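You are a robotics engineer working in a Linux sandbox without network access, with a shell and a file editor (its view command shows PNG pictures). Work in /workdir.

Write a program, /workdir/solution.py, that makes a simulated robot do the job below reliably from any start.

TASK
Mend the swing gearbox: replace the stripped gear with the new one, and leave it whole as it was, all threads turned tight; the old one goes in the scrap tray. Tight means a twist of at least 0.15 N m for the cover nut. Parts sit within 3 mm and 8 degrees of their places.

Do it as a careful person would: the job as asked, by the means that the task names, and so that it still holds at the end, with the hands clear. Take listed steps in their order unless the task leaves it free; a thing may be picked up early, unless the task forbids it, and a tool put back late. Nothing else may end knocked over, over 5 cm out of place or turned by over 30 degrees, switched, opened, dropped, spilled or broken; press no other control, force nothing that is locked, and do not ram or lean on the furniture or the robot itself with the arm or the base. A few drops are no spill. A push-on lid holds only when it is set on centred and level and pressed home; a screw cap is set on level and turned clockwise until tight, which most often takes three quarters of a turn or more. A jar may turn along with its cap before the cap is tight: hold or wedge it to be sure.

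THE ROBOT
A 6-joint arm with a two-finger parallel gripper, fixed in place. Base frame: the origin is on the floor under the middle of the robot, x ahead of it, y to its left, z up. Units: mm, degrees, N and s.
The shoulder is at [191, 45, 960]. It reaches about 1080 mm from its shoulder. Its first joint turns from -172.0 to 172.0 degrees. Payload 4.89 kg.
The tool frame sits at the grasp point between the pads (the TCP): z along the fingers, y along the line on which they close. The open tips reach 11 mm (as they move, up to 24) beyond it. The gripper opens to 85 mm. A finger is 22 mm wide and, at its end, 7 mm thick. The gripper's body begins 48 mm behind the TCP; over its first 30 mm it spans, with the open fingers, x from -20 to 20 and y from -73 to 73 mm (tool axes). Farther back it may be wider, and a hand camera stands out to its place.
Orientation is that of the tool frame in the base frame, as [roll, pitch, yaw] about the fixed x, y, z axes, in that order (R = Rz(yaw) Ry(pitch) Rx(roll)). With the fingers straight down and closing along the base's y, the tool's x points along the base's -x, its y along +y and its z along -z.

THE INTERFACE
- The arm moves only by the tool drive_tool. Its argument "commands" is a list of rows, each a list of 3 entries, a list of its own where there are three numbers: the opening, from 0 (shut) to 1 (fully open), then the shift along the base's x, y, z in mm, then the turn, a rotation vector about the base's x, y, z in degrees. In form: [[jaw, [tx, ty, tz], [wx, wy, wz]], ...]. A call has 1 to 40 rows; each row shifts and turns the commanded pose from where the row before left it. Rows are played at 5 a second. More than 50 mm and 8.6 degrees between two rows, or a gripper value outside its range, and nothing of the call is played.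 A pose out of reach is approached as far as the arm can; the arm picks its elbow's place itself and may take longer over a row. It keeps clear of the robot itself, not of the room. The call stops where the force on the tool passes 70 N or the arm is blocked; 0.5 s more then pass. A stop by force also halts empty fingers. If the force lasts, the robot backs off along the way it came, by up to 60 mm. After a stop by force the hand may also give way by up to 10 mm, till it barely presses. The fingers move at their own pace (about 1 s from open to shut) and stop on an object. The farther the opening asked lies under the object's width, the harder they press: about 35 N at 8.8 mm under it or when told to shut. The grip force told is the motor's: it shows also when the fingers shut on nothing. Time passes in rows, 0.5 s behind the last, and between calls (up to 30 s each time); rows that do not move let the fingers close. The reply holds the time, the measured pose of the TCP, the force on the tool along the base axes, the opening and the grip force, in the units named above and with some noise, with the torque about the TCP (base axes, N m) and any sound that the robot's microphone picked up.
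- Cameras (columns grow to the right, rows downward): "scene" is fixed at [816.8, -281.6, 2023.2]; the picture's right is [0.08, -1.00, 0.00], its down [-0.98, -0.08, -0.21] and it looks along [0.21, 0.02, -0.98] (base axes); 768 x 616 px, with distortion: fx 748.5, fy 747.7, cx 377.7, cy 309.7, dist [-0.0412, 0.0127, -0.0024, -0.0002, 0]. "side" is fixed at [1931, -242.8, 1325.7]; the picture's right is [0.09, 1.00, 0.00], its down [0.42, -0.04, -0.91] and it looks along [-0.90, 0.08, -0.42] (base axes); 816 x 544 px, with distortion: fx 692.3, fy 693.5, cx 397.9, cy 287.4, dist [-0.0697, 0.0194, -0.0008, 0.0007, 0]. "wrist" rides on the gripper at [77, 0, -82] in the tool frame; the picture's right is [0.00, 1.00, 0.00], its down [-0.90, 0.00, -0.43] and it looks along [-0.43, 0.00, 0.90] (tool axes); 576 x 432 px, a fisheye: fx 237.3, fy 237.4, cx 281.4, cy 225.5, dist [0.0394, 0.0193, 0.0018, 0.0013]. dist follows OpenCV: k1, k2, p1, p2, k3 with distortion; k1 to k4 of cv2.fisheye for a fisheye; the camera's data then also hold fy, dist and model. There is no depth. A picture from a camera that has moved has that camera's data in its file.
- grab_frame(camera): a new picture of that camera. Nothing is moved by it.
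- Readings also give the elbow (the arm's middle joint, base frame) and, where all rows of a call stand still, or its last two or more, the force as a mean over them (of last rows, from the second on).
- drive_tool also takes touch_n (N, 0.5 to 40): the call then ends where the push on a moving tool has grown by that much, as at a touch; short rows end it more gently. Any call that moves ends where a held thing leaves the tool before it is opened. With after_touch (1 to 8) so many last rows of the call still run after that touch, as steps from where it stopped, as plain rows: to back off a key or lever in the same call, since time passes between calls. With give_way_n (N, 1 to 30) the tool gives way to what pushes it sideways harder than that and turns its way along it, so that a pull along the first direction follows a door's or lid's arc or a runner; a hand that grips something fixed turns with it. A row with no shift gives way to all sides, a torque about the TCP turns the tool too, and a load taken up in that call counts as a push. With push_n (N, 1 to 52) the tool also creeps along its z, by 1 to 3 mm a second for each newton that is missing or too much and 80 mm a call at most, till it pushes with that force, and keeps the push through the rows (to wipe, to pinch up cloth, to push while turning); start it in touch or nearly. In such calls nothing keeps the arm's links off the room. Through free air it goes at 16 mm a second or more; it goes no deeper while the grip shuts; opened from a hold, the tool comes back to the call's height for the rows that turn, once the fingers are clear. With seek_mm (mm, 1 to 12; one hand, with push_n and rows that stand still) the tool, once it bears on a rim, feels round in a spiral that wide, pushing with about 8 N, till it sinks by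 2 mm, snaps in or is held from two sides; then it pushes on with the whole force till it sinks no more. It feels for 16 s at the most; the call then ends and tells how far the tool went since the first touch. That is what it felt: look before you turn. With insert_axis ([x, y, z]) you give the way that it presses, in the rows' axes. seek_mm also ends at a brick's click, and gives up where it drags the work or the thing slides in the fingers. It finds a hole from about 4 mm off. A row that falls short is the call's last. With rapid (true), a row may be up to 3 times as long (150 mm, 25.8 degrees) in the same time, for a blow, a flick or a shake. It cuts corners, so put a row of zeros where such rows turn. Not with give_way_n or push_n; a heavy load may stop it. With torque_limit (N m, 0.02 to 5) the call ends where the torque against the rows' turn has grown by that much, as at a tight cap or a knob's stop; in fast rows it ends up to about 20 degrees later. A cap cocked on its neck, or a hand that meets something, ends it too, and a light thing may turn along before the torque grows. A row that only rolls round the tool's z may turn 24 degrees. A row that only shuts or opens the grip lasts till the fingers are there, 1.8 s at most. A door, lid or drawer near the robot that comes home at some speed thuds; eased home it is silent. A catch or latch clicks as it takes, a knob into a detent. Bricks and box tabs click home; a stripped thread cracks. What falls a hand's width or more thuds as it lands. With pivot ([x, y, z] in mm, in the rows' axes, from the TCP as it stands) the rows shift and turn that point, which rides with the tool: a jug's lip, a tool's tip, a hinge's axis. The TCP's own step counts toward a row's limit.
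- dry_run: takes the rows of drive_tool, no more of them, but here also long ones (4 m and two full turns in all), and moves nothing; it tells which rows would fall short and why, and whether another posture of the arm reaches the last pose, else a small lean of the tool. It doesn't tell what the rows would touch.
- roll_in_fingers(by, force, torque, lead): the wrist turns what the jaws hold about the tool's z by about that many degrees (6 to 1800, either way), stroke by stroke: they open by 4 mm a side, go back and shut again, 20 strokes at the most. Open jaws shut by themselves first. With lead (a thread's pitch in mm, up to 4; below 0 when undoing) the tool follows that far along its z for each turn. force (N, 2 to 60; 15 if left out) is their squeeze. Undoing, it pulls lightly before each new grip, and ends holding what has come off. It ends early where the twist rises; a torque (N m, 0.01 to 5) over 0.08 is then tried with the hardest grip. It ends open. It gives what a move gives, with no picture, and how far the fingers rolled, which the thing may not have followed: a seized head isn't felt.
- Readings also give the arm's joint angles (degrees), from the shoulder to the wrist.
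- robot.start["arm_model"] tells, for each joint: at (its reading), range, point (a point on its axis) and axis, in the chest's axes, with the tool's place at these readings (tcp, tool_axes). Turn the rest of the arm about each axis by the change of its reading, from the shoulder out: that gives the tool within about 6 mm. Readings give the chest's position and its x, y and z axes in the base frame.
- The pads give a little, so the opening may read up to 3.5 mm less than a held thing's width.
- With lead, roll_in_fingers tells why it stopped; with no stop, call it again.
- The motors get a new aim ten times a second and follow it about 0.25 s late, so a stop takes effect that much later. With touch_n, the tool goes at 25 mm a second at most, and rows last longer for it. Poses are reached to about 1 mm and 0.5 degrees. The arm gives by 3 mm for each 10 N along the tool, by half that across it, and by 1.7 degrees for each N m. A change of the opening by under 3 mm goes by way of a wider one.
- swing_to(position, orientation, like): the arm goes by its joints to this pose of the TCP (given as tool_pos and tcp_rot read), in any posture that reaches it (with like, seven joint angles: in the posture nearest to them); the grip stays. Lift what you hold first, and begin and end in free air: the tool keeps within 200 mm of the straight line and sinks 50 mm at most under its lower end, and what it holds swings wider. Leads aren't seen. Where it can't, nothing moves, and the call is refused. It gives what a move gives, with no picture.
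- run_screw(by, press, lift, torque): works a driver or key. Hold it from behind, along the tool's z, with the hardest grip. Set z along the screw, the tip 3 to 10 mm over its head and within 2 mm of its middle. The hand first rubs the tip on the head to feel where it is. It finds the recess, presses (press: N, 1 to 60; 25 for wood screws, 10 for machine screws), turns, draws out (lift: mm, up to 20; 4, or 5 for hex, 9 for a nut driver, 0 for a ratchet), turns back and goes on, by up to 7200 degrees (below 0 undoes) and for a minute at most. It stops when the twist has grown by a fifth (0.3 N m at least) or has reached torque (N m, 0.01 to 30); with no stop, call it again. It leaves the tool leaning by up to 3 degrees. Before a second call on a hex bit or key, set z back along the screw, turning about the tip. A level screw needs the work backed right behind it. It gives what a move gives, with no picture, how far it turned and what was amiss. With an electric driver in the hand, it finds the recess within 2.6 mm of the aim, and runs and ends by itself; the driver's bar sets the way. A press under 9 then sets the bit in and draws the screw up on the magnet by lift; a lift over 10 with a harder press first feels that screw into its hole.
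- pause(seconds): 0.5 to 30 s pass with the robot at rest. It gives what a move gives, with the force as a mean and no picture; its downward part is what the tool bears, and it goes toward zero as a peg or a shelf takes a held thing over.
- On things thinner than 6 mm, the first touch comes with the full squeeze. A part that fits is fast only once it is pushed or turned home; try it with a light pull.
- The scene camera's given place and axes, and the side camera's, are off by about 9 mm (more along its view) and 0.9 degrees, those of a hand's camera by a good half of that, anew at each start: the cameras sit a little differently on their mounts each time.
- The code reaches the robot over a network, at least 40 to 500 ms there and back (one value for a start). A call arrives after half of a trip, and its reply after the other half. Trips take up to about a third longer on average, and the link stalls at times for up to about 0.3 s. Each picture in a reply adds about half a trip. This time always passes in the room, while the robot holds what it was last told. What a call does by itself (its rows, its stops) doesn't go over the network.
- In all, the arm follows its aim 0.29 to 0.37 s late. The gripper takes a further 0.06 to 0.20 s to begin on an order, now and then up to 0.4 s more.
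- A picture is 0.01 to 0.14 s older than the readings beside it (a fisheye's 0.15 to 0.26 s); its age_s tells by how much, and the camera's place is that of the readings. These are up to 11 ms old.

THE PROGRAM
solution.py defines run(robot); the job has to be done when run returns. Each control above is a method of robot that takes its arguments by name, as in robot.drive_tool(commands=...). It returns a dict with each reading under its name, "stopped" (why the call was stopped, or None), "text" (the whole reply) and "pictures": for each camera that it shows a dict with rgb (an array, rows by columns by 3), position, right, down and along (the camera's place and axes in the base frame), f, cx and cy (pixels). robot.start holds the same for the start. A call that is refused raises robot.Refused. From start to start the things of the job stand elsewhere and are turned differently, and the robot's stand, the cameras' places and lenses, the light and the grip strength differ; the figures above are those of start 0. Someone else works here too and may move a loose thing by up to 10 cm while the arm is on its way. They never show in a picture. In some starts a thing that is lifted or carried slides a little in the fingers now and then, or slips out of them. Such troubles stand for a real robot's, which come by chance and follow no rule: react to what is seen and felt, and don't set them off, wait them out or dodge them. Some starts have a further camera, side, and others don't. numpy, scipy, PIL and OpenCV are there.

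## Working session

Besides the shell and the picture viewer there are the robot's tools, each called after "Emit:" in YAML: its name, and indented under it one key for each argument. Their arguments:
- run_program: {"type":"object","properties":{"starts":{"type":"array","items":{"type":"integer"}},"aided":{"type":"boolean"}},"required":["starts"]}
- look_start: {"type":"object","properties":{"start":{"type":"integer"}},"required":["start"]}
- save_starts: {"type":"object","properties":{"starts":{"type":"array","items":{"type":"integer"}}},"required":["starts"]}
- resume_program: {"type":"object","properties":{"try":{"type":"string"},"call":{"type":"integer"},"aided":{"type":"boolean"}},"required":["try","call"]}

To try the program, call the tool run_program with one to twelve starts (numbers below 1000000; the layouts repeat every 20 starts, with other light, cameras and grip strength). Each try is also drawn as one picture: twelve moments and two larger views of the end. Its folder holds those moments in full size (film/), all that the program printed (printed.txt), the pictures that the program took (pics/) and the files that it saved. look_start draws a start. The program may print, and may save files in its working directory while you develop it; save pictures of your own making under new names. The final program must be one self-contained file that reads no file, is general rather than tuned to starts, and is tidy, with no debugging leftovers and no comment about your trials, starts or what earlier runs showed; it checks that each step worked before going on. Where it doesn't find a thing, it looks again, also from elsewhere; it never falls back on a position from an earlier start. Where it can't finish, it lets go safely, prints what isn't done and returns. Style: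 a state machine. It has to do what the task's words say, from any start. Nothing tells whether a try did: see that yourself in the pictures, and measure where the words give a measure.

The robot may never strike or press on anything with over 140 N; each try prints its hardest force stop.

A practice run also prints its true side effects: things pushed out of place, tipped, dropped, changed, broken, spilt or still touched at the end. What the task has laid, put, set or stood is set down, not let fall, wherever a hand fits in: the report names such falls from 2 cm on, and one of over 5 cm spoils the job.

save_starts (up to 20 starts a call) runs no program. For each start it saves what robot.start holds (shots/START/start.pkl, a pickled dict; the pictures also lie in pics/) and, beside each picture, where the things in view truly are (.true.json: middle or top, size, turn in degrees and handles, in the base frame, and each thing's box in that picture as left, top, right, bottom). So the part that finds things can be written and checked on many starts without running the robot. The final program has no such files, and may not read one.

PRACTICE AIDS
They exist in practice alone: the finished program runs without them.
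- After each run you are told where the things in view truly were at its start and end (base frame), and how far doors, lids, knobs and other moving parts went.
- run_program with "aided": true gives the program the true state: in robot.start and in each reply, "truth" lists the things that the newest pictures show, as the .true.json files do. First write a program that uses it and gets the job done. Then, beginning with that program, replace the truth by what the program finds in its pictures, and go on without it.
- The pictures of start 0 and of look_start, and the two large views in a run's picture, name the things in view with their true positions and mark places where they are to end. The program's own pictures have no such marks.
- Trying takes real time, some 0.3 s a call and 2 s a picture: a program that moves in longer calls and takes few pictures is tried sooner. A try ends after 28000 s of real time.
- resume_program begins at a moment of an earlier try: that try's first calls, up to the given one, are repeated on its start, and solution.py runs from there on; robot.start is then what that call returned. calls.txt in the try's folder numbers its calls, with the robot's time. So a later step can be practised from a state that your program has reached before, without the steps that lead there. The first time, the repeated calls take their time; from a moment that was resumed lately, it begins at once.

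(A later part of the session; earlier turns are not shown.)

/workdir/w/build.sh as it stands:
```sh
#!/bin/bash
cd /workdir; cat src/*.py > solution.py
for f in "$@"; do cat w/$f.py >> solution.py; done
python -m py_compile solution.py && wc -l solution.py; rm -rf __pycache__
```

```bash
cd /workdir; cat src/d_bench.py
```

```text
# ---------------------------------------------------------------- the arm

class Slipped(Exception):
    """The held part has left the fingers."""


class Blocked(Exception):
    """The hand met something on a way that should have been free."""


class Failed(Exception):
    """The job cannot go on."""


class Arm:
    """Moves the tool to poses in the base frame and watches over what it holds."""
    STILL = [0, 0, 0], [0, 0, 0]

    def __init__(self, robot):
        self.robot = robot
        self.chest = shift(*robot.start['chest position'])
        self.chest[:3, :3] = np.transpose(robot.start['chest axes'])
        self.mount = np.zeros(6)
        self.held = 0               # the width of what it holds
        self.read(robot.start)
        self.held_at = self.pose[:3, 3]
        self.jaw = min(self.opening, 85)

    def read(self, reply):
        self.pose = shift(*reply['tool_pos'])
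        self.pose[:3, :3] = Rotation.from_euler('xyz', reply['tcp_rot'], degrees=True).as_matrix()
        self.aim = self.pose
        self.opening = reply['opening']
        if self.held:
            self.take(self.held)
        return reply

    def take(self, width):
        """Makes sure that the fingers hold something of this width, now and after every move."""
        if not self.grips(width):
            self.held = 0
            raise Slipped
        self.held, self.held_at = width, self.pose[:3, 3]

    def grips(self, width):
        return abs(self.opening - width) < 3.5

    def posture(self, tool):
        """For a pose: the first and the last joint's angle, the reach left over, and the middles
        of the three wrist joints."""
        tool = inverse(self.chest) @ tool
        wrist = tool[:3, 3] - 242 * tool[:3, 2]
        x, y, _ = wrist - (60, 0, 0)
        first = np.arctan2(y, x) - np.arcsin(134 / max(np.hypot(x, y), 134))
        side = np.array([-np.sin(first), np.cos(first), 0])
        inner = wrist - 100 * unit(np.cross(tool[:3, 2], side))
        spare = 817 - np.linalg.norm(inner - 134 * side - (60, 0, 0))
        return (np.degrees(first), wrap(np.degrees(first) + 180 - heading_of(tool)), spare,
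                apply(self.chest, [wrist, inner, inner - 134 * side]))

    def reaches(self, tool, headroom=0):
        first, last, spare, _ = self.posture(raised(tool, headroom))
        return abs(first) < 160 and abs(last) < 160 - 0.3 * (180 - tilt_of(tool)) and 3 < spare < 560

    def way(self, start, goal, shares):
        """Poses between two, turning the way round that the last joint allows."""
        (first, last, *_), (first2, last2, *_) = self.posture(start), self.posture(goal)
        swing = (first2 - first) - (last2 - last)
        rest = turn_of(turn(z=-swing) @ goal @ inverse(start))
        return [at(turn(z=swing * share) @ turn(*rest * share) @ start, (start + share * (goal - start))[:3, 3])
                for share in shares]

    def drive(self, rows, **options):
        return self.read(self.robot.drive_tool(commands=[[self.jaw / 85, *row] for row in rows], **options))

    def move(self, goal, speed=120, rest=0, **options):
        """Goes straight to the goal. Tells whether it got there."""
        start = at(self.pose, self.aim[:3, 3])
        angle = 20 * angle_between(*self.way(start, goal, [0, 0.05]))
        count = max(np.linalg.norm((goal - start)[:3, 3]) / (speed / 5), angle / (5 if self.held else 6.5), 1)
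        if 'touch_n' in options:
            shares = np.linspace(0, 1, int(np.ceil(count)) + 1)
        else:
            shares = np.linspace(0, 1, int(np.ceil(1.1 * count)) + 1)
            shares -= 0.3 * np.sin(2 * np.pi * shares) / (2 * np.pi)
        poses = self.way(start, goal, shares)
        rows = [((b - a)[:3, 3].tolist(), turn_of(b @ inverse(a)).tolist()) for a, b in zip(poses, poses[1:])]
        rows += [self.STILL] * rest
        for first in range(0, len(rows), 40):
            if self.drive(rows[first:first + 40], **options)['stopped']:
                return False
        miss = np.linalg.norm((goal - self.pose)[:3, 3])
        if miss < 6:
            self.aim = at(goal, (0.7 * goal + 0.3 * self.pose)[:3, 3])
        return miss < 15 and angle_between(goal, self.pose) < 6

    def go(self, goal, speed=120, rest=0):
        if not self.move(goal, speed, rest):
            raise Blocked

    def set_jaw(self, opening):
        self.held, self.jaw = 0, opening
        self.drive([self.STILL])

    def press(self, force, **options):
        return self.drive([self.STILL] * 3, push_n=force, **options)

    def roll(self, **options):
        """Turns what stands between the fingers, stroke by stroke. Tells why it stopped."""
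        self.held = 0
        reply = self.read(self.robot.roll_in_fingers(**options))
        self.jaw = min(self.opening, 85)
        return reply['stopped'] or ''

    def look(self):
        picture = self.robot.grab_frame(camera='wrist')['pictures']['wrist']
        return View(picture, self.mount, [(hand_shape(self.opening), self.pose)])


# ---------------------------------------------------------------- the workplace

class Bench:
    """A map of the bench around the gearbox: where it is bare, and where clutter or its edge is."""
    HALF, PITCH, CLUTTER_HEIGHT = 330, 3, 45

    def __init__(self, views, centre, known):
        self.centre = centre
        votes = sights = 0
        for view in views:
            plan = Plan(view, centre, self.HALF, self.PITCH)
            seen = plan.seen.ravel() & (np.linalg.norm(plan.points - view.eye, axis=1) < 1.9 * (view.eye - centre)[2])
            for shape, pose in known:
                seen &= ~shape.hides(pose, plan.points + 0.5 * UP, view.eye)
            seen = seen.reshape(plan.seen.shape)
            votes, sights = votes + (self.plain(plan) & seen), sights + seen
        beside = np.min([shape.distance(pose, plan.points) for shape, pose in known], axis=0).reshape(seen.shape) < 12
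        bare = (((votes >= 0.7 * sights) & (votes >= 2)) | beside).astype(np.uint8)
        _, patches, sizes, _ = cv2.connectedComponentsWithStats(1 - bare)
        bare[sizes[patches, cv2.CC_STAT_AREA] < 25] = 1
        _, regions = cv2.connectedComponents(cv2.morphologyEx(bare, cv2.MORPH_OPEN, np.ones((5, 5))), connectivity=4)
        bare = (regions == regions[tuple(np.array(bare.shape) // 2)]).astype(np.uint8)
        bare[[0, -1]] = bare[:, [0, -1]] = 0
        inside, outside = (cv2.distanceTransform(mask, cv2.DIST_L2, 5) for mask in (bare, 1 - bare))
        self.margins = (inside - outside) * self.PITCH

    @staticmethod
    def plain(plan):
        """The cells that show an even, light grey."""
        warm, cool, light = plan.hues.transpose(2, 0, 1)
        rough = cv2.morphologyEx(light, cv2.MORPH_GRADIENT, np.ones((3, 3)))
        return (np.abs(warm) < 0.1) & (np.abs(cool) < 0.1) & (light > -0.6) & (rough < 0.12)

    def margin(self, points):
        """The level distance from each point to the nearest clutter or edge."""
        index = np.rint((points[..., :2] - self.centre[:2] + self.HALF) / self.PITCH).astype(int)
        index = index.clip(0, len(self.margins) - 1)
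        return self.margins[index[..., 0], index[..., 1]]

    def distance(self, points):
        return np.maximum(self.margin(points), points[..., 2] - self.centre[2] - self.CLUTTER_HEIGHT)


class Workplace:
    """Where the things are, and where that leaves room for the hand and for parts."""
    LEANS = 0, -7, -13, -19, -25
    FREE_AHEAD = 185            # beyond this x in the gearbox's frame the hand nears the tall leaflet

    def __init__(self, arm, gearbox):
        self.arm, self.gearbox = arm, gearbox
        self.level = gearbox[2, 3]
        self.places = {part: self.seat(part) for part in (KNOB, NUT, COVER, SPINDLE, OLD_GEAR)}
        self.bench = None
        self.lost = {}          # for a thing without a place, the spot where it was last
        self.doubted = []       # poses in which a thing was believed to be, and was not
        self.taken = []         # (shape, pose) where a part could not be set down
        self.barred = []        # poses that the tool could not get to

    def seat(self, part):
        return self.gearbox @ seat_of(part)

    def is_seated(self, part):
        return part in self.places and np.array_equal(self.places[part], self.seat(part))

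    def is_on_seat_axis(self, part, pose):
        return apart(pose, self.seat(part)) < 3 and tilt_of(pose) < 12 and pose[2, 3] > self.level + 30

    def is_parked(self, part):
        return tilt_of(self.places[part]) < 12 and self.places[part][2, 3] < self.level + 12

    def is_in_tray(self, part):
        middle = apply(self.places[part], part.shape.middle)
        return TRAY in self.places and TRAY.shape.distance(self.places[TRAY], (*middle[:2], self.level + 10)) < -8

    def forget(self, thing):
        self.lost[thing] = apply(self.places.pop(thing), thing.shape.middle)

    def doubt(self, thing):
        self.doubted.append(self.places[thing])
        self.forget(thing)

    def things(self, but=None):
        return ([(shape, self.gearbox @ place) for shape, place in FIXTURES]
                + [(TRAY_BODY if part is TRAY else part.shape, pose)
                   for part, pose in self.places.items() if part is not but])

    def support(self, part, pose):
        """The height of what lies under the part."""
        middle = apply(pose, part.shape.middle)
        below = middle - np.arange(0, middle[2] - self.level, 0.5)[:, None] * UP
        solid = np.any([shape.distance(place, below) < 0 for shape, place in self.things(part)], axis=0)
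        return below[solid.argmax(), 2] + 0.25 if solid.any() else self.level

    def sight(self, thing, views, spot, half, tilts):
        """The score and pose of the best sighting around the spot. A part that can have fallen
        is also looked for in the housing, on the cover and at its seat."""
        found = [(0, self.gearbox)]
        if views:
            areas = [(spot, half, 0, tilts)]
            over_gearbox = apply(self.gearbox, (25, 0, 0))
            if len(tilts) > 1 and np.linalg.norm((over_gearbox - spot)[:2]) < half + 30:
                areas += [(over_gearbox, 40, 42, range(0, 126, 25)), (over_gearbox, 40, 72, tilts)]
                found.append(self.sight_at_seat(thing, views[0]))
            for centre, half, height, tilts in areas:
                attitudes = [self.gearbox @ pose for pose in attitudes_of(thing, tilts, height)]
                found += sightings(views, thing, np.r_[centre[:2], self.level + height + 12], half, attitudes, self.support)
        return max(((score - 0.15 * sum(apart(pose, wrong) < 6 and pose[:3, 2] @ wrong[:3, 2] > 0.9
                                        for wrong in self.doubted), pose) for score, pose in found), key=first_of)

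    def sight_at_seat(self, part, view):
        """The score and pose of the part on its seat's axis, at whatever height it shows."""
        seat = self.seat(part)
        plan = Plan(view, apply(seat, part.shape.middle), part.shape.radius + 50)
        _, pose = plan.best_shift(part, seat, grid([0], [0], np.arange(-2, part.entry + 4)))
        score, pose = fit(plan, part, pose, (0.5, 0.5, 3, 0, 0, 0))
        rise = (pose - seat)[2, 3]
        return score, seat if rise < part.play else raised(seat, rise)

    def sight_again(self, thing, view):
        """The score and pose of a thing close to its known place."""
        pose = self.places[thing]
        if self.is_on_seat_axis(thing, pose):
            return self.sight_at_seat(thing, view)
        plan = Plan(view, apply(pose, thing.shape.middle), thing.shape.radius + 50)
        _, pose = plan.best_shift(thing, pose, grid(span(12, 1.5), span(12, 1.5), [0]))
        return fit(plan, thing, pose, (5, 5, 0, 0, 0, 0 if thing.is_round and abs(pose[2, 2]) > 0.99 else 8))

    def clearance(self, points, but=None):
        return np.min([shape.distance(pose, points).min(-1) for shape, pose in self.things(but)], axis=0)

    def rate(self, tools, part, width, opening):
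        """How much room the hand has at each pose, with minus infinity where it cannot be."""
        scores = np.full(len(tools), -np.inf)
        points = hand_points(opening, width)
        fit_for = [k for k, tool in enumerate(tools) if apply(tool, points)[:, 2].min() > self.level + 1.4
                   and self.arm.reaches(tool) and self.arm.reaches(tool, HOVER)]
        if fit_for:
            hand = np.array([apply(tools[k], points) for k in fit_for])
            joints = np.array([self.arm.posture(tools[k])[3] for k in fit_for])
            dots = np.vstack([apply(pose, shape.dots) for shape, pose in self.things(part)])
            dots = dots[((dots > hand.min((0, 1)) - 14) & (dots < hand.max((0, 1)) + 14)).all(1)]
            known = np.min([self.clearance(hand, part), self.clearance(joints, part) - 60,
                            [hand_shape(opening).distance(tools[k], dots).min(initial=14) for k in fit_for]], axis=0)
            clutter = self.bench.distance(hand).min(1)
            along = [apply(inverse(self.gearbox), p)[..., 0].max(1) for p in (hand, joints)]
            ahead = np.maximum(along[0], along[1] + 45 - 0.3 * (joints[:, 0, 2] - self.level - 160)) - self.FREE_AHEAD
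            low = self.level + 165 - joints[..., 2].min(1)
            rating = known + 0.4 * np.minimum(clutter, 12) - 0.6 * ahead.clip(0) - 0.1 * low.clip(0)
            scores[fit_for] = np.where((known > -1.5) & (low < 60), rating + 3 * np.minimum(known - 4, 0), -np.inf)
        for k, bad in itertools.product(fit_for, self.barred):
            scores[k] -= 15 * (apart(tools[k], bad) < 10 and angle_between(tools[k], bad) < 14)
        return scores

    def plan_grasp(self, part, for_tray):
        """The best grip on the part. It leans only where the part's place or the tray's calls for it,
        and it keeps the part turned as it was if there is room."""
        pose = self.places[part]
        if self.is_on_seat_axis(part, pose):
            tool = self.plan_seating(part, inverse(grasp_of(part)))
            return None if tool is None else Grip(raised(tool, (pose - self.seat(part))[2, 3]), part.width, part.opening)
        if tilt_of(pose) > 12:
            return self.plan_rescue(part, pose)
        turns = span(180, 15) if part.is_round else (0, 180)
        leans = [lean for lean in self.LEANS
                 if for_tray and self.plan_tray(part, inverse(grasp_of(part, lean=lean))) is not None] or [0]
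        choices = grid(turns, self.LEANS)
        tools = [pose @ grasp_of(part, 180 + by, lean) for by, lean in choices]
        scores = self.rate(tools, part, part.width, part.opening) - np.abs(choices) @ (0.03, 0.3)
        scores += 40 * np.isin(choices[:, 1], leans) + (choices == 0) @ (4, 10)
        return Grip(tools[scores.argmax()], part.width, part.opening) if scores.max() > -np.inf else None

    def plan_rescue(self, part, pose):
        """The grip on a part that has toppled which lets the hand turn it most nearly upright."""
        turns = [0]
        if part.is_round:
            pose = pose @ turn(z=np.degrees(np.arctan2(-pose[2, 1], -pose[2, 0])))
            turns = span(180, 20) if tilt_of(pose) > 170 else span(20, 20)
        pitch = np.degrees(np.arctan2(-pose[2, 0], pose[2, 2]))
        best = -np.inf, None
        for (heading, sign), lean in itertools.product(((0, 1), (180, -1)), (-34, -27, -15, 0, 15, 30)):
            for grasp, width, safety in pinches_of(part, heading, lean + sign * pitch):
                hold, opening = inverse(grasp), min(width + 16, 85)
                tool_lean, rest = lean_to_stand(part, hold)
                down = pointing_down(0, tool_lean)
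                fall = max(bottom_of(part, down @ hold) - apply(down, hand_points(opening, width))[:, 2].min(), -1)
                worth = 1.5 * safety + 25 * (rest == 0) - 1.5 * fall - 0.25 * tilt_of(down @ hold) - 0.05 * abs(tool_lean)
                if worth + 19 > best[0]:
                    tools = [pose @ turn(z=by) @ grasp for by in turns]
                    scores = worth + self.rate(tools, part, width, opening) - [30 * abs(tool[2, 1]) for tool in tools]
                    best = max(best, (scores.max(), Grip(tools[scores.argmax()], width, opening, False)), key=first_of)
        return best[1]

    def plan_drag(self, part):
        """The tool's pose with the shut fingers on top of the part, and the shift towards more room."""
        dots = apply(self.places[part], part.shape.dots)
        top = np.r_[dots[dots[:, 2] > dots[:, 2].max() - 3, :2].mean(0), dots[:, 2].max()]
        tools = [backed(at(self.gearbox, top) @ pointing_down(*attitude), tip_reach(0))
                 for attitude in grid(span(180, 30), (0, -15, 15))]
        scores = self.rate(tools, part, 0, 0)
        ways = np.array([apply(turn(z=bearing), (35, 0, 0)) for bearing in range(0, 360, 20)])
        outlines = dots * (1, 1, 0) + (dots[:, 2].min() + 20) * UP + ways[:, None]
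        room = np.minimum(self.clearance(outlines, part), 50) + np.minimum(self.bench.margin(outlines).min(1), 20)
        return (tools[scores.argmax()], ways[room.argmax()]) if scores.max() > -np.inf else None

    def plan_seating(self, part, hold):
        """The tool's pose with the held part at its seat, the camera over the motor if it can be."""
        tool = self.seat(part) @ inverse(hold)
        x, _, z = (inverse(hold) - grasp_of(part))[:3, 3] if not part.is_round else (
            apart(inverse(hold), shift()), 0, (inverse(hold) - grasp_of(part))[2, 3])
        if abs(x) > 6 or not -3 < z < 9 or tilt_of(tool) < 174:
            return None
        for by in yaw_of(self.gearbox) - heading_of(tool) + np.array([180, 0]) if part.is_round else [0]:
            tool = self.seat(part) @ turn(z=by) @ inverse(hold)
            if self.arm.reaches(tool, HOVER):
                return tool
        return None

    def plan_set_down(self, part, hold, spot, width, opening):
        """The best pose of the tool with the held part come to rest on the spot, and its rating.
        There has to be room for the next grasp as well."""
        tool_lean, rest = lean_to_stand(part, hold)
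        headings = 180 + (span(180, 15) if part.is_round or abs(tool_lean) > 30 else np.array([0, 180]))
        tools, retakes = [], []
        for heading in headings:
            tool = at(self.gearbox, spot) @ pointing_down(heading, tool_lean)
            lowest = min(bottom_of(part, tool @ hold), apply(tool, hand_points(opening, width))[:, 2].min() - 1.5)
            tools.append(shift(*(spot - apply(tool @ hold, part.shape.middle))[:2], spot[2] - lowest) @ tool)
            retake = pointing_down(heading + 180 * (rest < 0), -30) if rest else pointing_down(180)
            retakes.append(raised(at(self.gearbox, spot) @ retake, 35))
        scores = self.rate(tools, part, width, opening) - 0.05 * np.abs(headings - 180) * (abs(tool_lean) < 30)
        if rest:
            scores = np.minimum(scores, self.rate(retakes, part, part.width, part.opening))
        return scores.max(), tools[scores.argmax()]

    def plan_tray(self, part, hold):
        if lean_to_stand(part, hold)[0] > 10 or lean_to_stand(part, hold)[1]:
            return None
        score, tool = self.plan_set_down(part, hold, self.places[TRAY][:3, 3] + TRAY_FLOOR * UP, part.width, part.opening)
        return tool if score > -np.inf else None

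    def plan_parking(self, part, hold, width, opening):
        """The tool's pose with the held part on a bare spot near the gearbox, where it can be
        taken again from straight above. The best spot for the cover is kept free for it."""
        others = self.things(part) + self.taken
        if part is not COVER and self.is_seated(COVER):
            cover_hold = inverse(grasp_of(COVER))
            tool = self.plan_parking(COVER, cover_hold, COVER.width, COVER.opening)
            if tool is not None:
                others.append((COVER.shape, tool @ cover_hold))
        spots = [self.gearbox @ shift(x, y) for x, y in grid(span(200, 8), span(200, 8))]
        spots = [spot for spot in spots if self.arm.reaches(spot @ pointing_down(180), 100)]
        outline = (part.shape.wire[::8, :3] - part.shape.middle) * (1, 1, 0) + 3 * UP
        outlines = np.array([apply(spot, outline) for spot in spots])
        margin = self.bench.margin(outlines).min(1)
        room = np.min([shape.distance(pose, outlines).min(1) for shape, pose in others], axis=0)
        far = np.linalg.norm(outlines.mean(1) - apply(self.gearbox, (20, 0, 0)), axis=1)
        scores = np.minimum(margin, 26) + np.minimum(room, 32) - 0.06 * far
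        best = -np.inf, None
        for index in [k for k in np.argsort(-scores) if margin[k] > 6 and room[k] > 6][:120]:
            if scores[index] + 19 > best[0]:
                score, tool = self.plan_set_down(part, hold, spots[index][:3, 3], width, opening)
                best = max(best, (score + scores[index], tool), key=first_of)
        return best[1]

    def plan_lookouts(self, spot):
        """Two poses of the hand from which its camera sees the spot."""
        x, y, _ = apply(inverse(self.gearbox), spot)
        lookouts = [self.gearbox @ shift(share * min(x + 15, self.FREE_AHEAD - 60), share * y, 145) @ pointing_down(heading)
                    for share in (1, 0.8, 0.5) for heading in (180, 135 if y > -40 else 225)]
        return [lookout for lookout in lookouts if self.arm.reaches(lookout)][:2]

    def plan_travel(self, start, goal, points):
        """Poses over the start and over the goal, no higher than these points of the hand and its
        load need to pass between them."""
        height = min(start[2, 3], goal[2, 3])
        shares = np.linspace(0, 1, 4 + int(apart(start, goal) / 12 + angle_between(start, goal) / 8))[1:]
        while True:
            ends = [raised(pose, max(height - pose[2, 3], 0)) for pose in (start, goal)]
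            way = self.arm.way(*ends, shares)
            swept = np.vstack([apply(pose, points) for pose in way])
            joints = np.vstack([self.arm.posture(pose)[3] for pose in way])
            if height > self.level + 190 or min(self.clearance(swept) - 9, self.bench.distance(swept).min() - 3,
                                                self.clearance(joints) - 60, joints[:, 2].min() - self.level - 120,
                                                swept[:, 2].min() - self.level - 9) > 0:
                return ends
            height += 6
```

```bash
cd /workdir; cat src/f_job.py
```

```text
# ---------------------------------------------------------------- the job

BENCH, SCRAP, SEAT = 'on the bench', 'in the scrap tray', 'at its seat'
STEPS = [(KNOB, BENCH), (NUT, BENCH), (COVER, BENCH), (SPINDLE, BENCH), (OLD_GEAR, SCRAP),
         (NEW_GEAR, SEAT), (SPINDLE, SEAT), (COVER, SEAT), (NUT, SEAT), (KNOB, SEAT)]

# The hand over the gearbox while surveying: x, y, z, heading, lean, roll.
SURVEY = [(20, -30, 240, 180, 0, 0), (30, 0, 155, 180, 0, 20), (20, 0, 165, 135, -20, 0), (20, -30, 200, 90, 0, 0),
          (30, 0, 155, 180, 0, -20), (20, 0, 155, 225, 20, 0), (20, 10, 155, 270, 0, 0), (30, 0, 145, 180, 0, 0)]
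# The spots in the gearbox's frame over which the hand looks for a lost thing.
LOOKOUTS = [(20, -100), (20, 100), (130, -70), (130, 90), (-90, -100), (-90, 120), (20, 200), (20, 0)]
SEEN = 0.43                     # the least score of a sighting that is believed
NUT_TORQUE = 0.25
MOST_TRIES = 24


class Job:
    """The state machine. Each state is a method that returns the next state."""

    def __init__(self, robot):
        self.robot, self.arm = robot, Arm(robot)
        self.work = None
        self.steps = list(STEPS)
        self.tries = 0              # spent on the present step
        self.grip = None
        self.hold = None            # the held part's pose in the tool frame
        self.misfits = 0            # how often the part did not go where this hold should take it
        self.target = None          # the tool's pose for the next grasp or set-down
        self.bound = None           # where the held part is going now
        self.rounds = 0             # of turning that the nut may still take to run down its thread
        self.is_tight = False

    @property
    def part(self):
        return self.steps[0][0]

    @property
    def goal(self):
        return self.steps[0][1]

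    def run(self):
        state = self.find_gearbox
        while state:
            try:
                state = state()
            except Slipped:
                print(f'The {self.part.name} slipped.')
                state = self.recover
            except Blocked:
                print('The hand did not get through.')
                state = self.back_off
            except (Failed, self.robot.Refused) as trouble:
                print(f'Stopping: {trouble}.')
                state = self.give_up

    def count_try(self, weight=1):
        self.tries += weight
        if self.tries > MOST_TRIES:
            raise Failed('too many tries')

    # ---- finding the way about

    def find_gearbox(self):
        """Spots the gearbox from afar and makes sure of it from above."""
        arm = self.arm
        travel_height = max(arm.pose[2, 3], BENCH_GUESS + 300)
        for pictures, level in self.distant_looks(travel_height):
            centre = np.r_[apply(arm.chest, (350, 0, 0))[:2], level]
            spotted = [spot_gearbox(View(picture), centre, 1000, 2) for picture in pictures]
            for score, guess in sorted(spotted, key=first_of, reverse=True):
                if score < 0.25:
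                    break
                above = guess @ shift(*SURVEY[0][:3]) @ pointing_down(180)
                arm.move(at(arm.pose, (*arm.pose[:2, 3], travel_height)), speed=170)
                if arm.move(at(above, (*above[:2, 3], travel_height)), speed=170):
                    arm.go(above, rest=2)
                score, guess = spot_gearbox(arm.look(), guess[:3, 3], 200, 1.5)
                if score > SEEN:
                    self.work = Workplace(arm, guess)
                    return self.survey
        raise Failed('the gearbox was not found')

    def distant_looks(self, height):
        """Pictures to search, each time with a guess of the bench's height."""
        pictures = self.robot.start['pictures']
        yield [pictures['scene']], BENCH_GUESS
        yield [picture for camera, picture in pictures.items() if camera != 'scene'], BENCH_GUESS
        for bearing in (-70, 0, 70):
            lookout = self.arm.chest @ turn(z=bearing) @ shift(560) @ pointing_down(180, -15)
            self.arm.move(at(lookout, (*lookout[:2, 3], height + 40)), speed=170, rest=2)
            fresh = [self.robot.grab_frame(camera=camera)['pictures'][camera] for camera in ('scene', 'wrist')]
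            for level in BENCH_GUESS + np.array([0, 70, -70]):
                yield fresh, level

    def survey(self):
        """Calibrates the hand camera, measures the gearbox and maps the bench."""
        arm, guess = self.arm, self.work.gearbox
        views = []
        for x, y, z, *attitude in SURVEY:
            tool = guess @ shift(x, y, z + 2 * self.tries) @ pointing_down(*attitude)
            if abs(arm.posture(tool)[1]) > 165:
                tool = tool @ turn(z=180)
            arm.move(tool, speed=150, rest=2)
            views.append(arm.look())
        self.count_try(5)
        mount = calibrate(views, guess[:3, 3] + 5 * UP)
        if mount is None:
            return self.survey
        arm.mount = mount
        for view in views:
            view.remount(mount)
        score, gearbox = measure_gearbox(views, guess)
        work = self.work = Workplace(arm, gearbox)
        if score < 0.6:
            return self.survey
        for thing in TRAY, NEW_GEAR:
            for first in 0, 3, 6:
                score, pose = work.sight(thing, views[first:] + views[:first], apply(gearbox, (30, 0, 0)), 250, [0])
                if score > SEEN + 0.1:
                    work.places[thing] = pose
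                    break
        work.bench = Bench(views, gearbox[:3, 3], work.things())
        self.tries = 0
        return self.approach

    def search(self, thing):
        """Looks for a thing, standing or toppled: where it was last, then all round the gearbox."""
        work = self.work
        spots = [apply(work.gearbox, (x, y, 0)) for x, y in LOOKOUTS]
        if thing in work.lost:
            spots.insert(0, work.lost[thing])
        for spot in spots:
            score, pose = work.sight(thing, self.look_down_on(spot), spot, 150, thing.rests)
            if score > SEEN - 0.1 and (score < SEEN or apart(pose, shift(*spot)) > 60):
                spot = apply(pose, thing.shape.middle)
                score, pose = work.sight(thing, self.look_down_on(spot), spot, 60, thing.rests)
            if score > SEEN:
                work.places[thing] = pose
                return
        raise Failed(f'the {thing.name} was not found')

    def look_down_on(self, spot):
        views = []
        if not self.arm.held:
            self.arm.jaw = 40
        for lookout in self.work.plan_lookouts(spot):
            self.travel(lookout)
            views.append(self.look())
        return views

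    def confirm(self, thing):
        """Looks whether a thing is where it is thought to be, and measures it anew."""
        work = self.work
        score, pose = work.sight_again(thing, self.look())
        if score > SEEN - 0.12 * (tilt_of(pose) > 12):
            work.places[thing] = pose
        else:
            print(f'The {thing.name} is not where it was.')
            work.doubt(thing)
        return thing in work.places

    def look(self):
        view = self.arm.look()
        if self.arm.held:
            view.blinds.append((self.part.shape, self.arm.pose @ self.hold))
        return view

    def travel(self, goal):
        """Goes up, across and down, no higher than is needed."""
        arm = self.arm
        openings = round(arm.opening), round(arm.held or arm.jaw)
        points = hand_points(max(openings), min(openings))
        if arm.held:
            points = np.vstack([points, apply(self.hold, self.part.shape.wire[::4, :3])])
        speed = 90 if arm.held else 150
        if apart(arm.pose, goal) > 4 or angle_between(arm.pose, goal) > 4:
            for pose in self.work.plan_travel(arm.pose, goal, points):
                if np.abs(pose - arm.pose).max() > 1 and not np.allclose(pose, goal):
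                    arm.go(pose, speed)
        arm.go(goal, speed, rest=2)

    # ---- taking a part

    def approach(self):
        """Brings the open hand over the part, until the part is seen right under it."""
        self.count_try()
        part, work = self.part, self.work
        self.target = self.bound = None
        for thing in [TRAY, part] if self.goal == SCRAP else [part]:
            if thing not in work.places:
                self.search(thing)
        expected = work.places[part]
        self.grip = work.plan_grasp(part, self.goal == SCRAP)
        if self.grip is None:
            return self.next_step if self.goal == SCRAP and work.is_in_tray(part) else self.drag
        self.target, self.arm.jaw = self.grip.tool, self.grip.opening
        self.travel(backed(self.target, HOVER))
        if not self.confirm(part):
            return self.approach
        self.target = work.places[part] @ inverse(expected) @ self.grip.tool
        return self.approach if apart(self.target, self.grip.tool) > 5 else self.grasp

    def grasp(self):
        part, arm, work = self.part, self.arm, self.work
        place = work.places[part]
        arm.go(backed(self.target, HOVER - 6), speed=40)
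        arm.move(self.target, speed=20, touch_n=6)
        if np.linalg.norm((self.target - arm.pose)[:3, 3]) > 4:
            work.forget(part)
            raise Blocked
        arm.set_jaw(0)
        if not arm.grips(self.grip.width):
            print(f'The fingers missed the {part.name}.')
            arm.set_jaw(self.grip.opening)
            work.doubt(part)
            return self.back_off
        arm.take(self.grip.width)
        work.doubted.clear()
        self.hold, self.misfits = inverse(self.target) @ place, 0
        self.hold[[0, 2], 3] = (inverse(arm.pose) @ place)[[0, 2], 3]
        if part is NUT and work.is_on_seat_axis(NUT, place):
            return self.tighten if self.rounds else self.unscrew
        return self.lift

    def drag(self):
        """Draws a part that the fingers cannot get round into the open, by pressing on its top."""
        part, arm, work = self.part, self.arm, self.work
        plan = work.plan_drag(part)
        if plan is None:
            raise Failed(f'the hand cannot get at the {part.name}')
        self.target, way = plan
        arm.set_jaw(0)
        self.travel(raised(self.target, 20))
        work.forget(part)
        if not arm.move(raised(self.target, -6), speed=10, touch_n=3):
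            arm.drive([((way / 12).tolist(), [0, 0, 0])] * 12, push_n=4)
        arm.go(raised(arm.pose, HOVER), speed=40)
        return self.approach

    def unscrew(self):
        """Turns the nut back for one round of strokes, after which the hand takes it afresh."""
        if 'come off' not in self.arm.roll(by=-1800, force=30, lead=-1):
            return self.release
        self.arm.set_jaw(0)
        self.arm.take(NUT.width)
        self.hold = inverse(grasp_of(NUT))
        return self.lift

    def lift(self):
        """Draws the part straight up until it is clear."""
        part, arm, work = self.part, self.arm, self.work
        start, place = arm.pose, work.places[part]
        rise = part.entry + 6 if place[2, 3] > work.level + 30 else 10
        if not arm.move(raised(start, rise), speed=12, touch_n=30):
            print(f'The {part.name} does not come free.')
            arm.move(start, speed=12, touch_n=10)
            return self.release
        work.forget(part)
        arm.go(raised(arm.aim, 6), speed=40, rest=2)
        self.measure_hold()
        return self.carry

    def measure_hold(self):
        """Corrects the hold if the part is clearly seen to have slid in the fingers."""
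        part, arm = self.part, self.arm
        pose = arm.pose @ self.hold
        plan = Plan(arm.look(), apply(pose, part.shape.middle), part.shape.radius + 30, 0.5)
        as_before, _ = plan.best_shift(part, pose, grid([0], [0], span(0.5, 0.5)))
        score, pose = plan.best_shift(part, pose, grid([0], [0], np.arange(-14, 3, 0.5)))
        if score > max(as_before + 0.1, 0.3):
            self.hold = inverse(arm.pose) @ pose

    # ---- putting it in its place

    def carry(self):
        """Takes the part over its goal, or over a spot on the bench if this hold does not serve the goal."""
        self.count_try()
        part, work = self.part, self.work
        self.bound, self.target = self.goal, None
        if self.bound == SEAT and self.misfits < 2:
            self.target = work.plan_seating(part, self.hold)
        elif self.bound == SCRAP and self.misfits < 2 and TRAY in work.places:
            self.target = work.plan_tray(part, self.hold)
        if self.target is None:
            self.bound, self.target = BENCH, work.plan_parking(part, self.hold, self.grip.width, self.grip.opening)
        if self.target is None:
            raise Failed(f'there is no room for the {part.name}')
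        self.travel(raised(self.target, part.entry + 14 if self.bound == SEAT else 36))
        if self.bound == SCRAP:
            expected = work.places[TRAY]
            if not self.confirm(TRAY) or apart(expected, work.places[TRAY]) > 6:
                return self.carry
        goal = self.target @ self.hold
        self.measure_hold()
        self.target = shift(*(goal - self.target @ self.hold)[:3, 3]) @ self.target
        return self.insert if self.bound == SEAT else self.set_down

    def set_down(self):
        """Lowers the part until it touches. A touch at the wrong height sends it elsewhere once."""
        part, arm, work = self.part, self.arm, self.work
        goal = self.target @ self.hold
        touched = not arm.move(raised(self.target, -8), speed=11, touch_n=3)
        self.measure_hold()
        place = arm.pose @ self.hold
        as_planned = touched and abs((place - goal)[2, 3]) < 3.5
        if not as_planned and not self.misfits:
            print(f'The {part.name} cannot stand there.')
            self.misfits += 1
            work.taken.append((part.shape, goal))
            arm.go(raised(self.target, 36), speed=40)
            return self.carry
        standing = settle(part, place, work.support(part, place))
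        if as_planned and self.grip.is_upright and not self.misfits and standing is not None:
            work.places[part] = standing
        else:
            work.lost[part] = apply(place, part.shape.middle)
        return self.release

    def height_over_seat(self):
        return (self.arm.pose @ self.hold - self.work.seat(self.part))[2, 3]

    def insert(self):
        """Lowers the part onto its seat, feeling for the way in where it bears too early. Once it
        is well down its post it can be let go, and the picture taken then tells if it is home."""
        part, arm = self.part, self.arm
        enough = part.play + NUT_STANDOFF * (part is NUT)
        arm.go(raised(self.target, part.entry + 4), speed=30)
        arm.move(raised(self.target, -4), speed=8, touch_n=3)
        for feel in {}, dict(seek_mm=4, insert_axis=[0, 0, -1]), dict(seek_mm=6, insert_axis=[0, 0, -1]):
            arm.press(12 if part is KNOB else 8, **feel)
            self.measure_hold()
            if self.height_over_seat() < enough:
                break
        if self.height_over_seat() < max(enough, part.entry - 12):
            self.work.places[part] = self.work.seat(part)
            return self.start_thread if part is NUT else self.release
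        print(f'The {part.name} did not go in.')
        self.misfits += 1
        arm.go(raised(arm.pose, part.entry + 14 - self.height_over_seat()), speed=20)
        return self.carry

    def start_thread(self):
        self.arm.drive([([0, 0, 0], [0, 0, -20])] * 6, push_n=5, torque_limit=0.15)
        self.rounds = 5
        return self.tighten

    def tighten(self):
        """Turns the nut on for one round of strokes, after which the hand takes it afresh."""
        self.is_tight = 'twist' in self.arm.roll(by=1800, force=25, lead=1, torque=NUT_TORQUE)
        self.rounds = 0 if self.is_tight else self.rounds - 1
        self.bound = SEAT if self.is_tight else None
        return self.release

    def release(self):
        arm = self.arm
        arm.set_jaw(self.grip.opening)
        arm.go(backed(arm.pose, HOVER), speed=40, rest=2)
        if angle_between(arm.pose, self.target) > 10:
            self.travel(backed(self.target, HOVER))
        return self.verify if self.bound == self.goal else self.approach

    def verify(self):
        """Goes on to the next step only if the part is seen where this one wants it."""
        part, work = self.part, self.work
        if part not in work.places or not self.confirm(part):
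            self.search(part)
        has_arrived = {BENCH: work.is_parked, SCRAP: work.is_in_tray, SEAT: work.is_seated}[self.goal]
        return self.next_step if has_arrived(part) else self.approach

    def next_step(self):
        print(f'The {self.part.name} is {self.goal}.')
        self.steps.pop(0)
        self.tries = 0
        return self.approach if self.steps else self.finish

    # ---- trouble and the end

    def recover(self):
        """Goes after a part that has left the fingers, or puts down one that has shifted in them."""
        arm, work = self.arm, self.work
        arm.set_jaw(0)
        work.places.pop(self.part, None)
        self.rounds = 0
        if arm.opening > 4:
            arm.take(arm.opening)
            self.misfits = 2
            return self.carry
        work.lost[self.part] = (arm.held_at + arm.pose[:3, 3]) / 2
        return self.approach

    def back_off(self):
        """Draws the hand back, and counts against the pose that it did not get to."""
        self.count_try()
        arm, work = self.arm, self.work
        arm.move(raised(arm.pose, HOVER) if arm.held else backed(arm.pose, HOVER), speed=40)
        if work is None:
            return self.find_gearbox
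        if self.target is not None:
            work.barred.append(self.target)
        return self.carry if arm.held else self.approach

    def give_up(self):
        """Puts down what is held, lifts the hand clear and tells what is left undone."""
        arm, work = self.arm, self.work
        with contextlib.suppress(Slipped, Blocked, self.robot.Refused):
            if arm.held:
                tool = work.plan_parking(self.part, self.hold, self.grip.width, self.grip.opening)
                if tool is not None:
                    self.travel(raised(tool, 36))
                arm.move(raised(arm.pose, work.level - arm.pose[2, 3]), speed=12, touch_n=3)
        with contextlib.suppress(self.robot.Refused):
            arm.set_jaw(min(arm.opening + 16, 85))
            arm.move(raised(arm.pose, 70), speed=40, touch_n=20)
        for part, goal in self.steps:
            print(f'Not done: the {part.name} {goal}.')

    def finish(self):
        self.arm.move(raised(self.arm.pose, 70))
        print('The gearbox is mended.')


def run(robot):
    Job(robot).run()
```

```bash
cd /workdir; w/build.sh; cat w/harness.py; cat w/drops.py; ls runs
```

```text
1467 solution.py


# ======== development harness
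import builtins as _bi, pickle as _pk, time as _tm
np.set_printoptions(suppress=True,precision=1,linewidth=200)
_TN={KNOB:'swing knob',NUT:'cover nut',COVER:'gearbox cover',SPINDLE:'clutch spindle',OLD_GEAR:'stripped gear',NEW_GEAR:'new gear',TRAY:'scrap tray'}
class _Robot:
    def __init__(s,r):
        s.r=r; s.start=r.start; s.Refused=r.Refused; s.f=open('log.txt','w'); s.job=None; s.truth={}; s.n=0; s.calls=0; s.state=''; s.last=r.start; s.take(r.start)
    def take(s,rep):
        tr=rep.get('truth',[])
        if isinstance(tr,dict): tr=tr.get('things',[])
        s.seen=[t['name'] for t in tr]
        for t in tr: s.truth[t['name']]=t
    def G(s,p):
        w=s.job and s.job.work
        return apply(inverse(w.gearbox),p) if w else np.array(p)
    def say(s,*a): s.f.write(' '.join(map(str,a))+'\n'); s.f.flush()
    def __getattr__(s,name):
        def call(**k):
            rep=getattr(s.r,name)(**k); s.calls+=1
            if name=='grab_frame':
                s.take(rep); s.n+=1; j=s.job
                d=dict(pic=rep['pictures'][k['camera']],tool=j.arm.pose,opening=j.arm.opening,truth=dict(s.truth),seen=s.seen,mount=j.arm.mount,G=j.work and j.work.gearbox,places={p.name:q for p,q in j.work.places.items()} if j.work else {},hold=j.hold,held=j.arm.held,part=j.steps and j.part.name,left=len(j.steps),grip=j.grip and vars(j.grip))
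                _pk.dump(d,open(f'snap_{s.n:03d}_{s.state}.pkl','wb')); s.say('   ',s.calls,'SNAP',s.n); return rep
            if 'tool_pos' not in rep: return rep
            s.last=rep
            extra=[l for l in rep['text'].split('\n') if l.split(':')[0] not in ('time','tool_pos','tcp_rot','force','wrist_torque','opening','grasp_force','joint angles','elbow','chest position','chest axes',"joints allow a turn about the tool's z of",'mean force')]
            R=np.eye(4); R[:3,:3]=Rotation.from_euler('xyz',rep['tcp_rot'],degrees=True).as_matrix()
            y=yaw_of(s.job.work.gearbox) if s.job.work else 0
            o={a:b for a,b in k.items() if a!='commands'}
            s.say('   ',s.calls,name[:5],len(k.get('commands',[])),o or '','t',rep['time'],'p',s.G(rep['tool_pos']),'h %.0f/%.0f'%(wrap(heading_of(R)-y),tilt_of(R@turn(x=180))),'F',rep['force'],'op',rep['opening'],'j7',rep['joint angles'][-1],[e[:95] for e in extra] or '')
            return rep
        return call
    def cmp(s,part,pose):
        t=s.truth.get(_TN[part]); o=f'{s.G(pose[:3,3])} tilt {tilt_of(pose):.1f}'
        if t: o+=f' err {s.G(apply(pose,part.shape.middle))-s.G(t["centre"])} truetilt {t["tilt"]}'+('' if _TN[part] in s.seen else ' (old)')
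        return o
def run(robot):
    R=_Robot(robot); job=Job(R); R.job=job
    def state(name):
        f=getattr(job,name)
        def g():
            R.state=name; R.say('==',name,job.steps and job.part.name,'try',job.tries,'cpu %.0f'%_tm.process_time()); return f()
        setattr(job,name,g)
    for n in _STATES:
        if hasattr(job,n): state(n)
    def after(obj,name,fn):
        f=getattr(obj,name)
        def g(*a,**k):
            r=f(*a,**k); fn(r,*a); return r
        setattr(obj,name,g)
    after(Workplace,'sight',lambda r,w,t,*a:R.say('  sight',t.name,'%.2f'%r[0],R.cmp(t,r[1])))
    after(Workplace,'sight_again',lambda r,w,t,*a:R.say('  again',t.name,'%.2f'%r[0],R.cmp(t,r[1])))
    after(Workplace,'plan_rescue',lambda r,w,t,p:R.say('  rescue',r and (R.G(r.tool[:3,3]),'lean %.0f'%tilt_of(r.tool@turn(x=180)),'in part',(inverse(p)@r.tool)[:3,3],r.width,lean_to_stand(t,inverse(r.tool)@p))))
    g=globals(); f0=g['fit']
    def fit2(*a,**k):
        r=f0(*a,**k); R.fit=r[0]; return r
    g['fit']=fit2
    after(job,'measure_hold',lambda r:R.say('  hold',(job.hold@grasp_of(job.part))[:3,3],R.cmp(job.part,job.arm.pose@job.hold)))
    def pr(*a): R.say('!!',*a); _bi.print(*a)
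    g['print']=lambda *a: R.say('!!',*a) if a and str(a[0]).endswith(('bench.','seat.','tray.')) else pr(*a)
    if '_dev' in g: g['_dev'](job,R)
    job.run(); print('time',R.last['time'],'cpu %.0f'%_tm.process_time(),'pics',R.n,'calls',R.calls)
_STATES='find_gearbox survey approach grasp drag unscrew lift carry set_down insert start_thread tighten release verify recover back_off give_up finish'.split()

def _dev(job,R):
    """Drops parts on purpose to practise the rescue."""
    rng=np.random.default_rng(int(abs(R.start['tool_pos'][0]*10))+int(R.start['pictures']['wrist']['rgb'].sum()%1000))
    todo={k for k in range(1,11) if rng.random()<_P}; real=job.carry
    def carry():
        part,arm,work=job.part,job.arm,job.work
        if len(job.steps) not in todo or not job.grip.is_upright or (part is COVER and rng.random()<.5): return real()
        todo.discard(len(job.steps))
        T=work.plan_parking(part,job.hold,job.grip.width,job.grip.opening)
        if rng.random()<.3:
            goal=raised(work.plan_seating(part,inverse(grasp_of(part))),part.entry+14) if job.goal==SEAT else raised(T,36)
            pts=np.vstack([hand_points(40,20),apply(job.hold,part.shape.dots)])
            a,b=work.plan_travel(arm.pose,goal,pts); arm.go(a); f=rng.uniform(0.1,1); arm.go(arm.way(a,b,[f])[0]); how='natural %.2f'%f
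        else:
            job.travel(raised(T,70)); lean=0 if part is COVER else rng.uniform(35,60)
            goal=raised(T,rng.uniform(10,35)); c=apply(goal@job.hold,part.shape.middle)
            for h in rng.permutation([0,45,-45,90,-90]):
                g=shift(*c)@turn(z=h)@turn(*(goal[:3,1]*lean))@shift(*-c)@goal
                if work.rate([g],part,job.grip.width,job.grip.opening)[0]>5 or not lean: break
            else: g=raised(T,85)
            arm.go(raised(g,50),rest=1); arm.go(g,rest=1); how='lean %.0f'%tilt_of(g@turn(x=180))
        R.say('!! DROP',part.name,how); arm.set_jaw(min(85,part.opening+10)); arm.go(raised(arm.pose,50),rest=3); raise Slipped
    job.carry=carry
_P=.45
002_start0
003_start0
004_start0
005_start0
006_start0
007_start0
008_start0
009_start0
010_start0
011_start0
012_start0
012_start10
012_start11
012_start13
012_start17
012_start18
012_start3
012_start9
013_start0
013_start1
013_start2
013_start3
014_start10
014_start11
014_start12
014_start13
014_start14
014_start15
014_start4
014_start5
014_start6
014_start7
014_start8
014_start9
015_start13
015_start2
015_start7
015_start9
016_start0
016_start13
017_start1
017_start12
017_start16
017_start17
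017_start2
017_start3
017_start5
017_start8
018_start1
019_start1
020_start3
021_start5
022_start8
023_start16
024_start13
024_start4
024_start9
025_start13
026_start15
026_start2
026_start4
026_start9
027_start1
027_start3
027_start5
```

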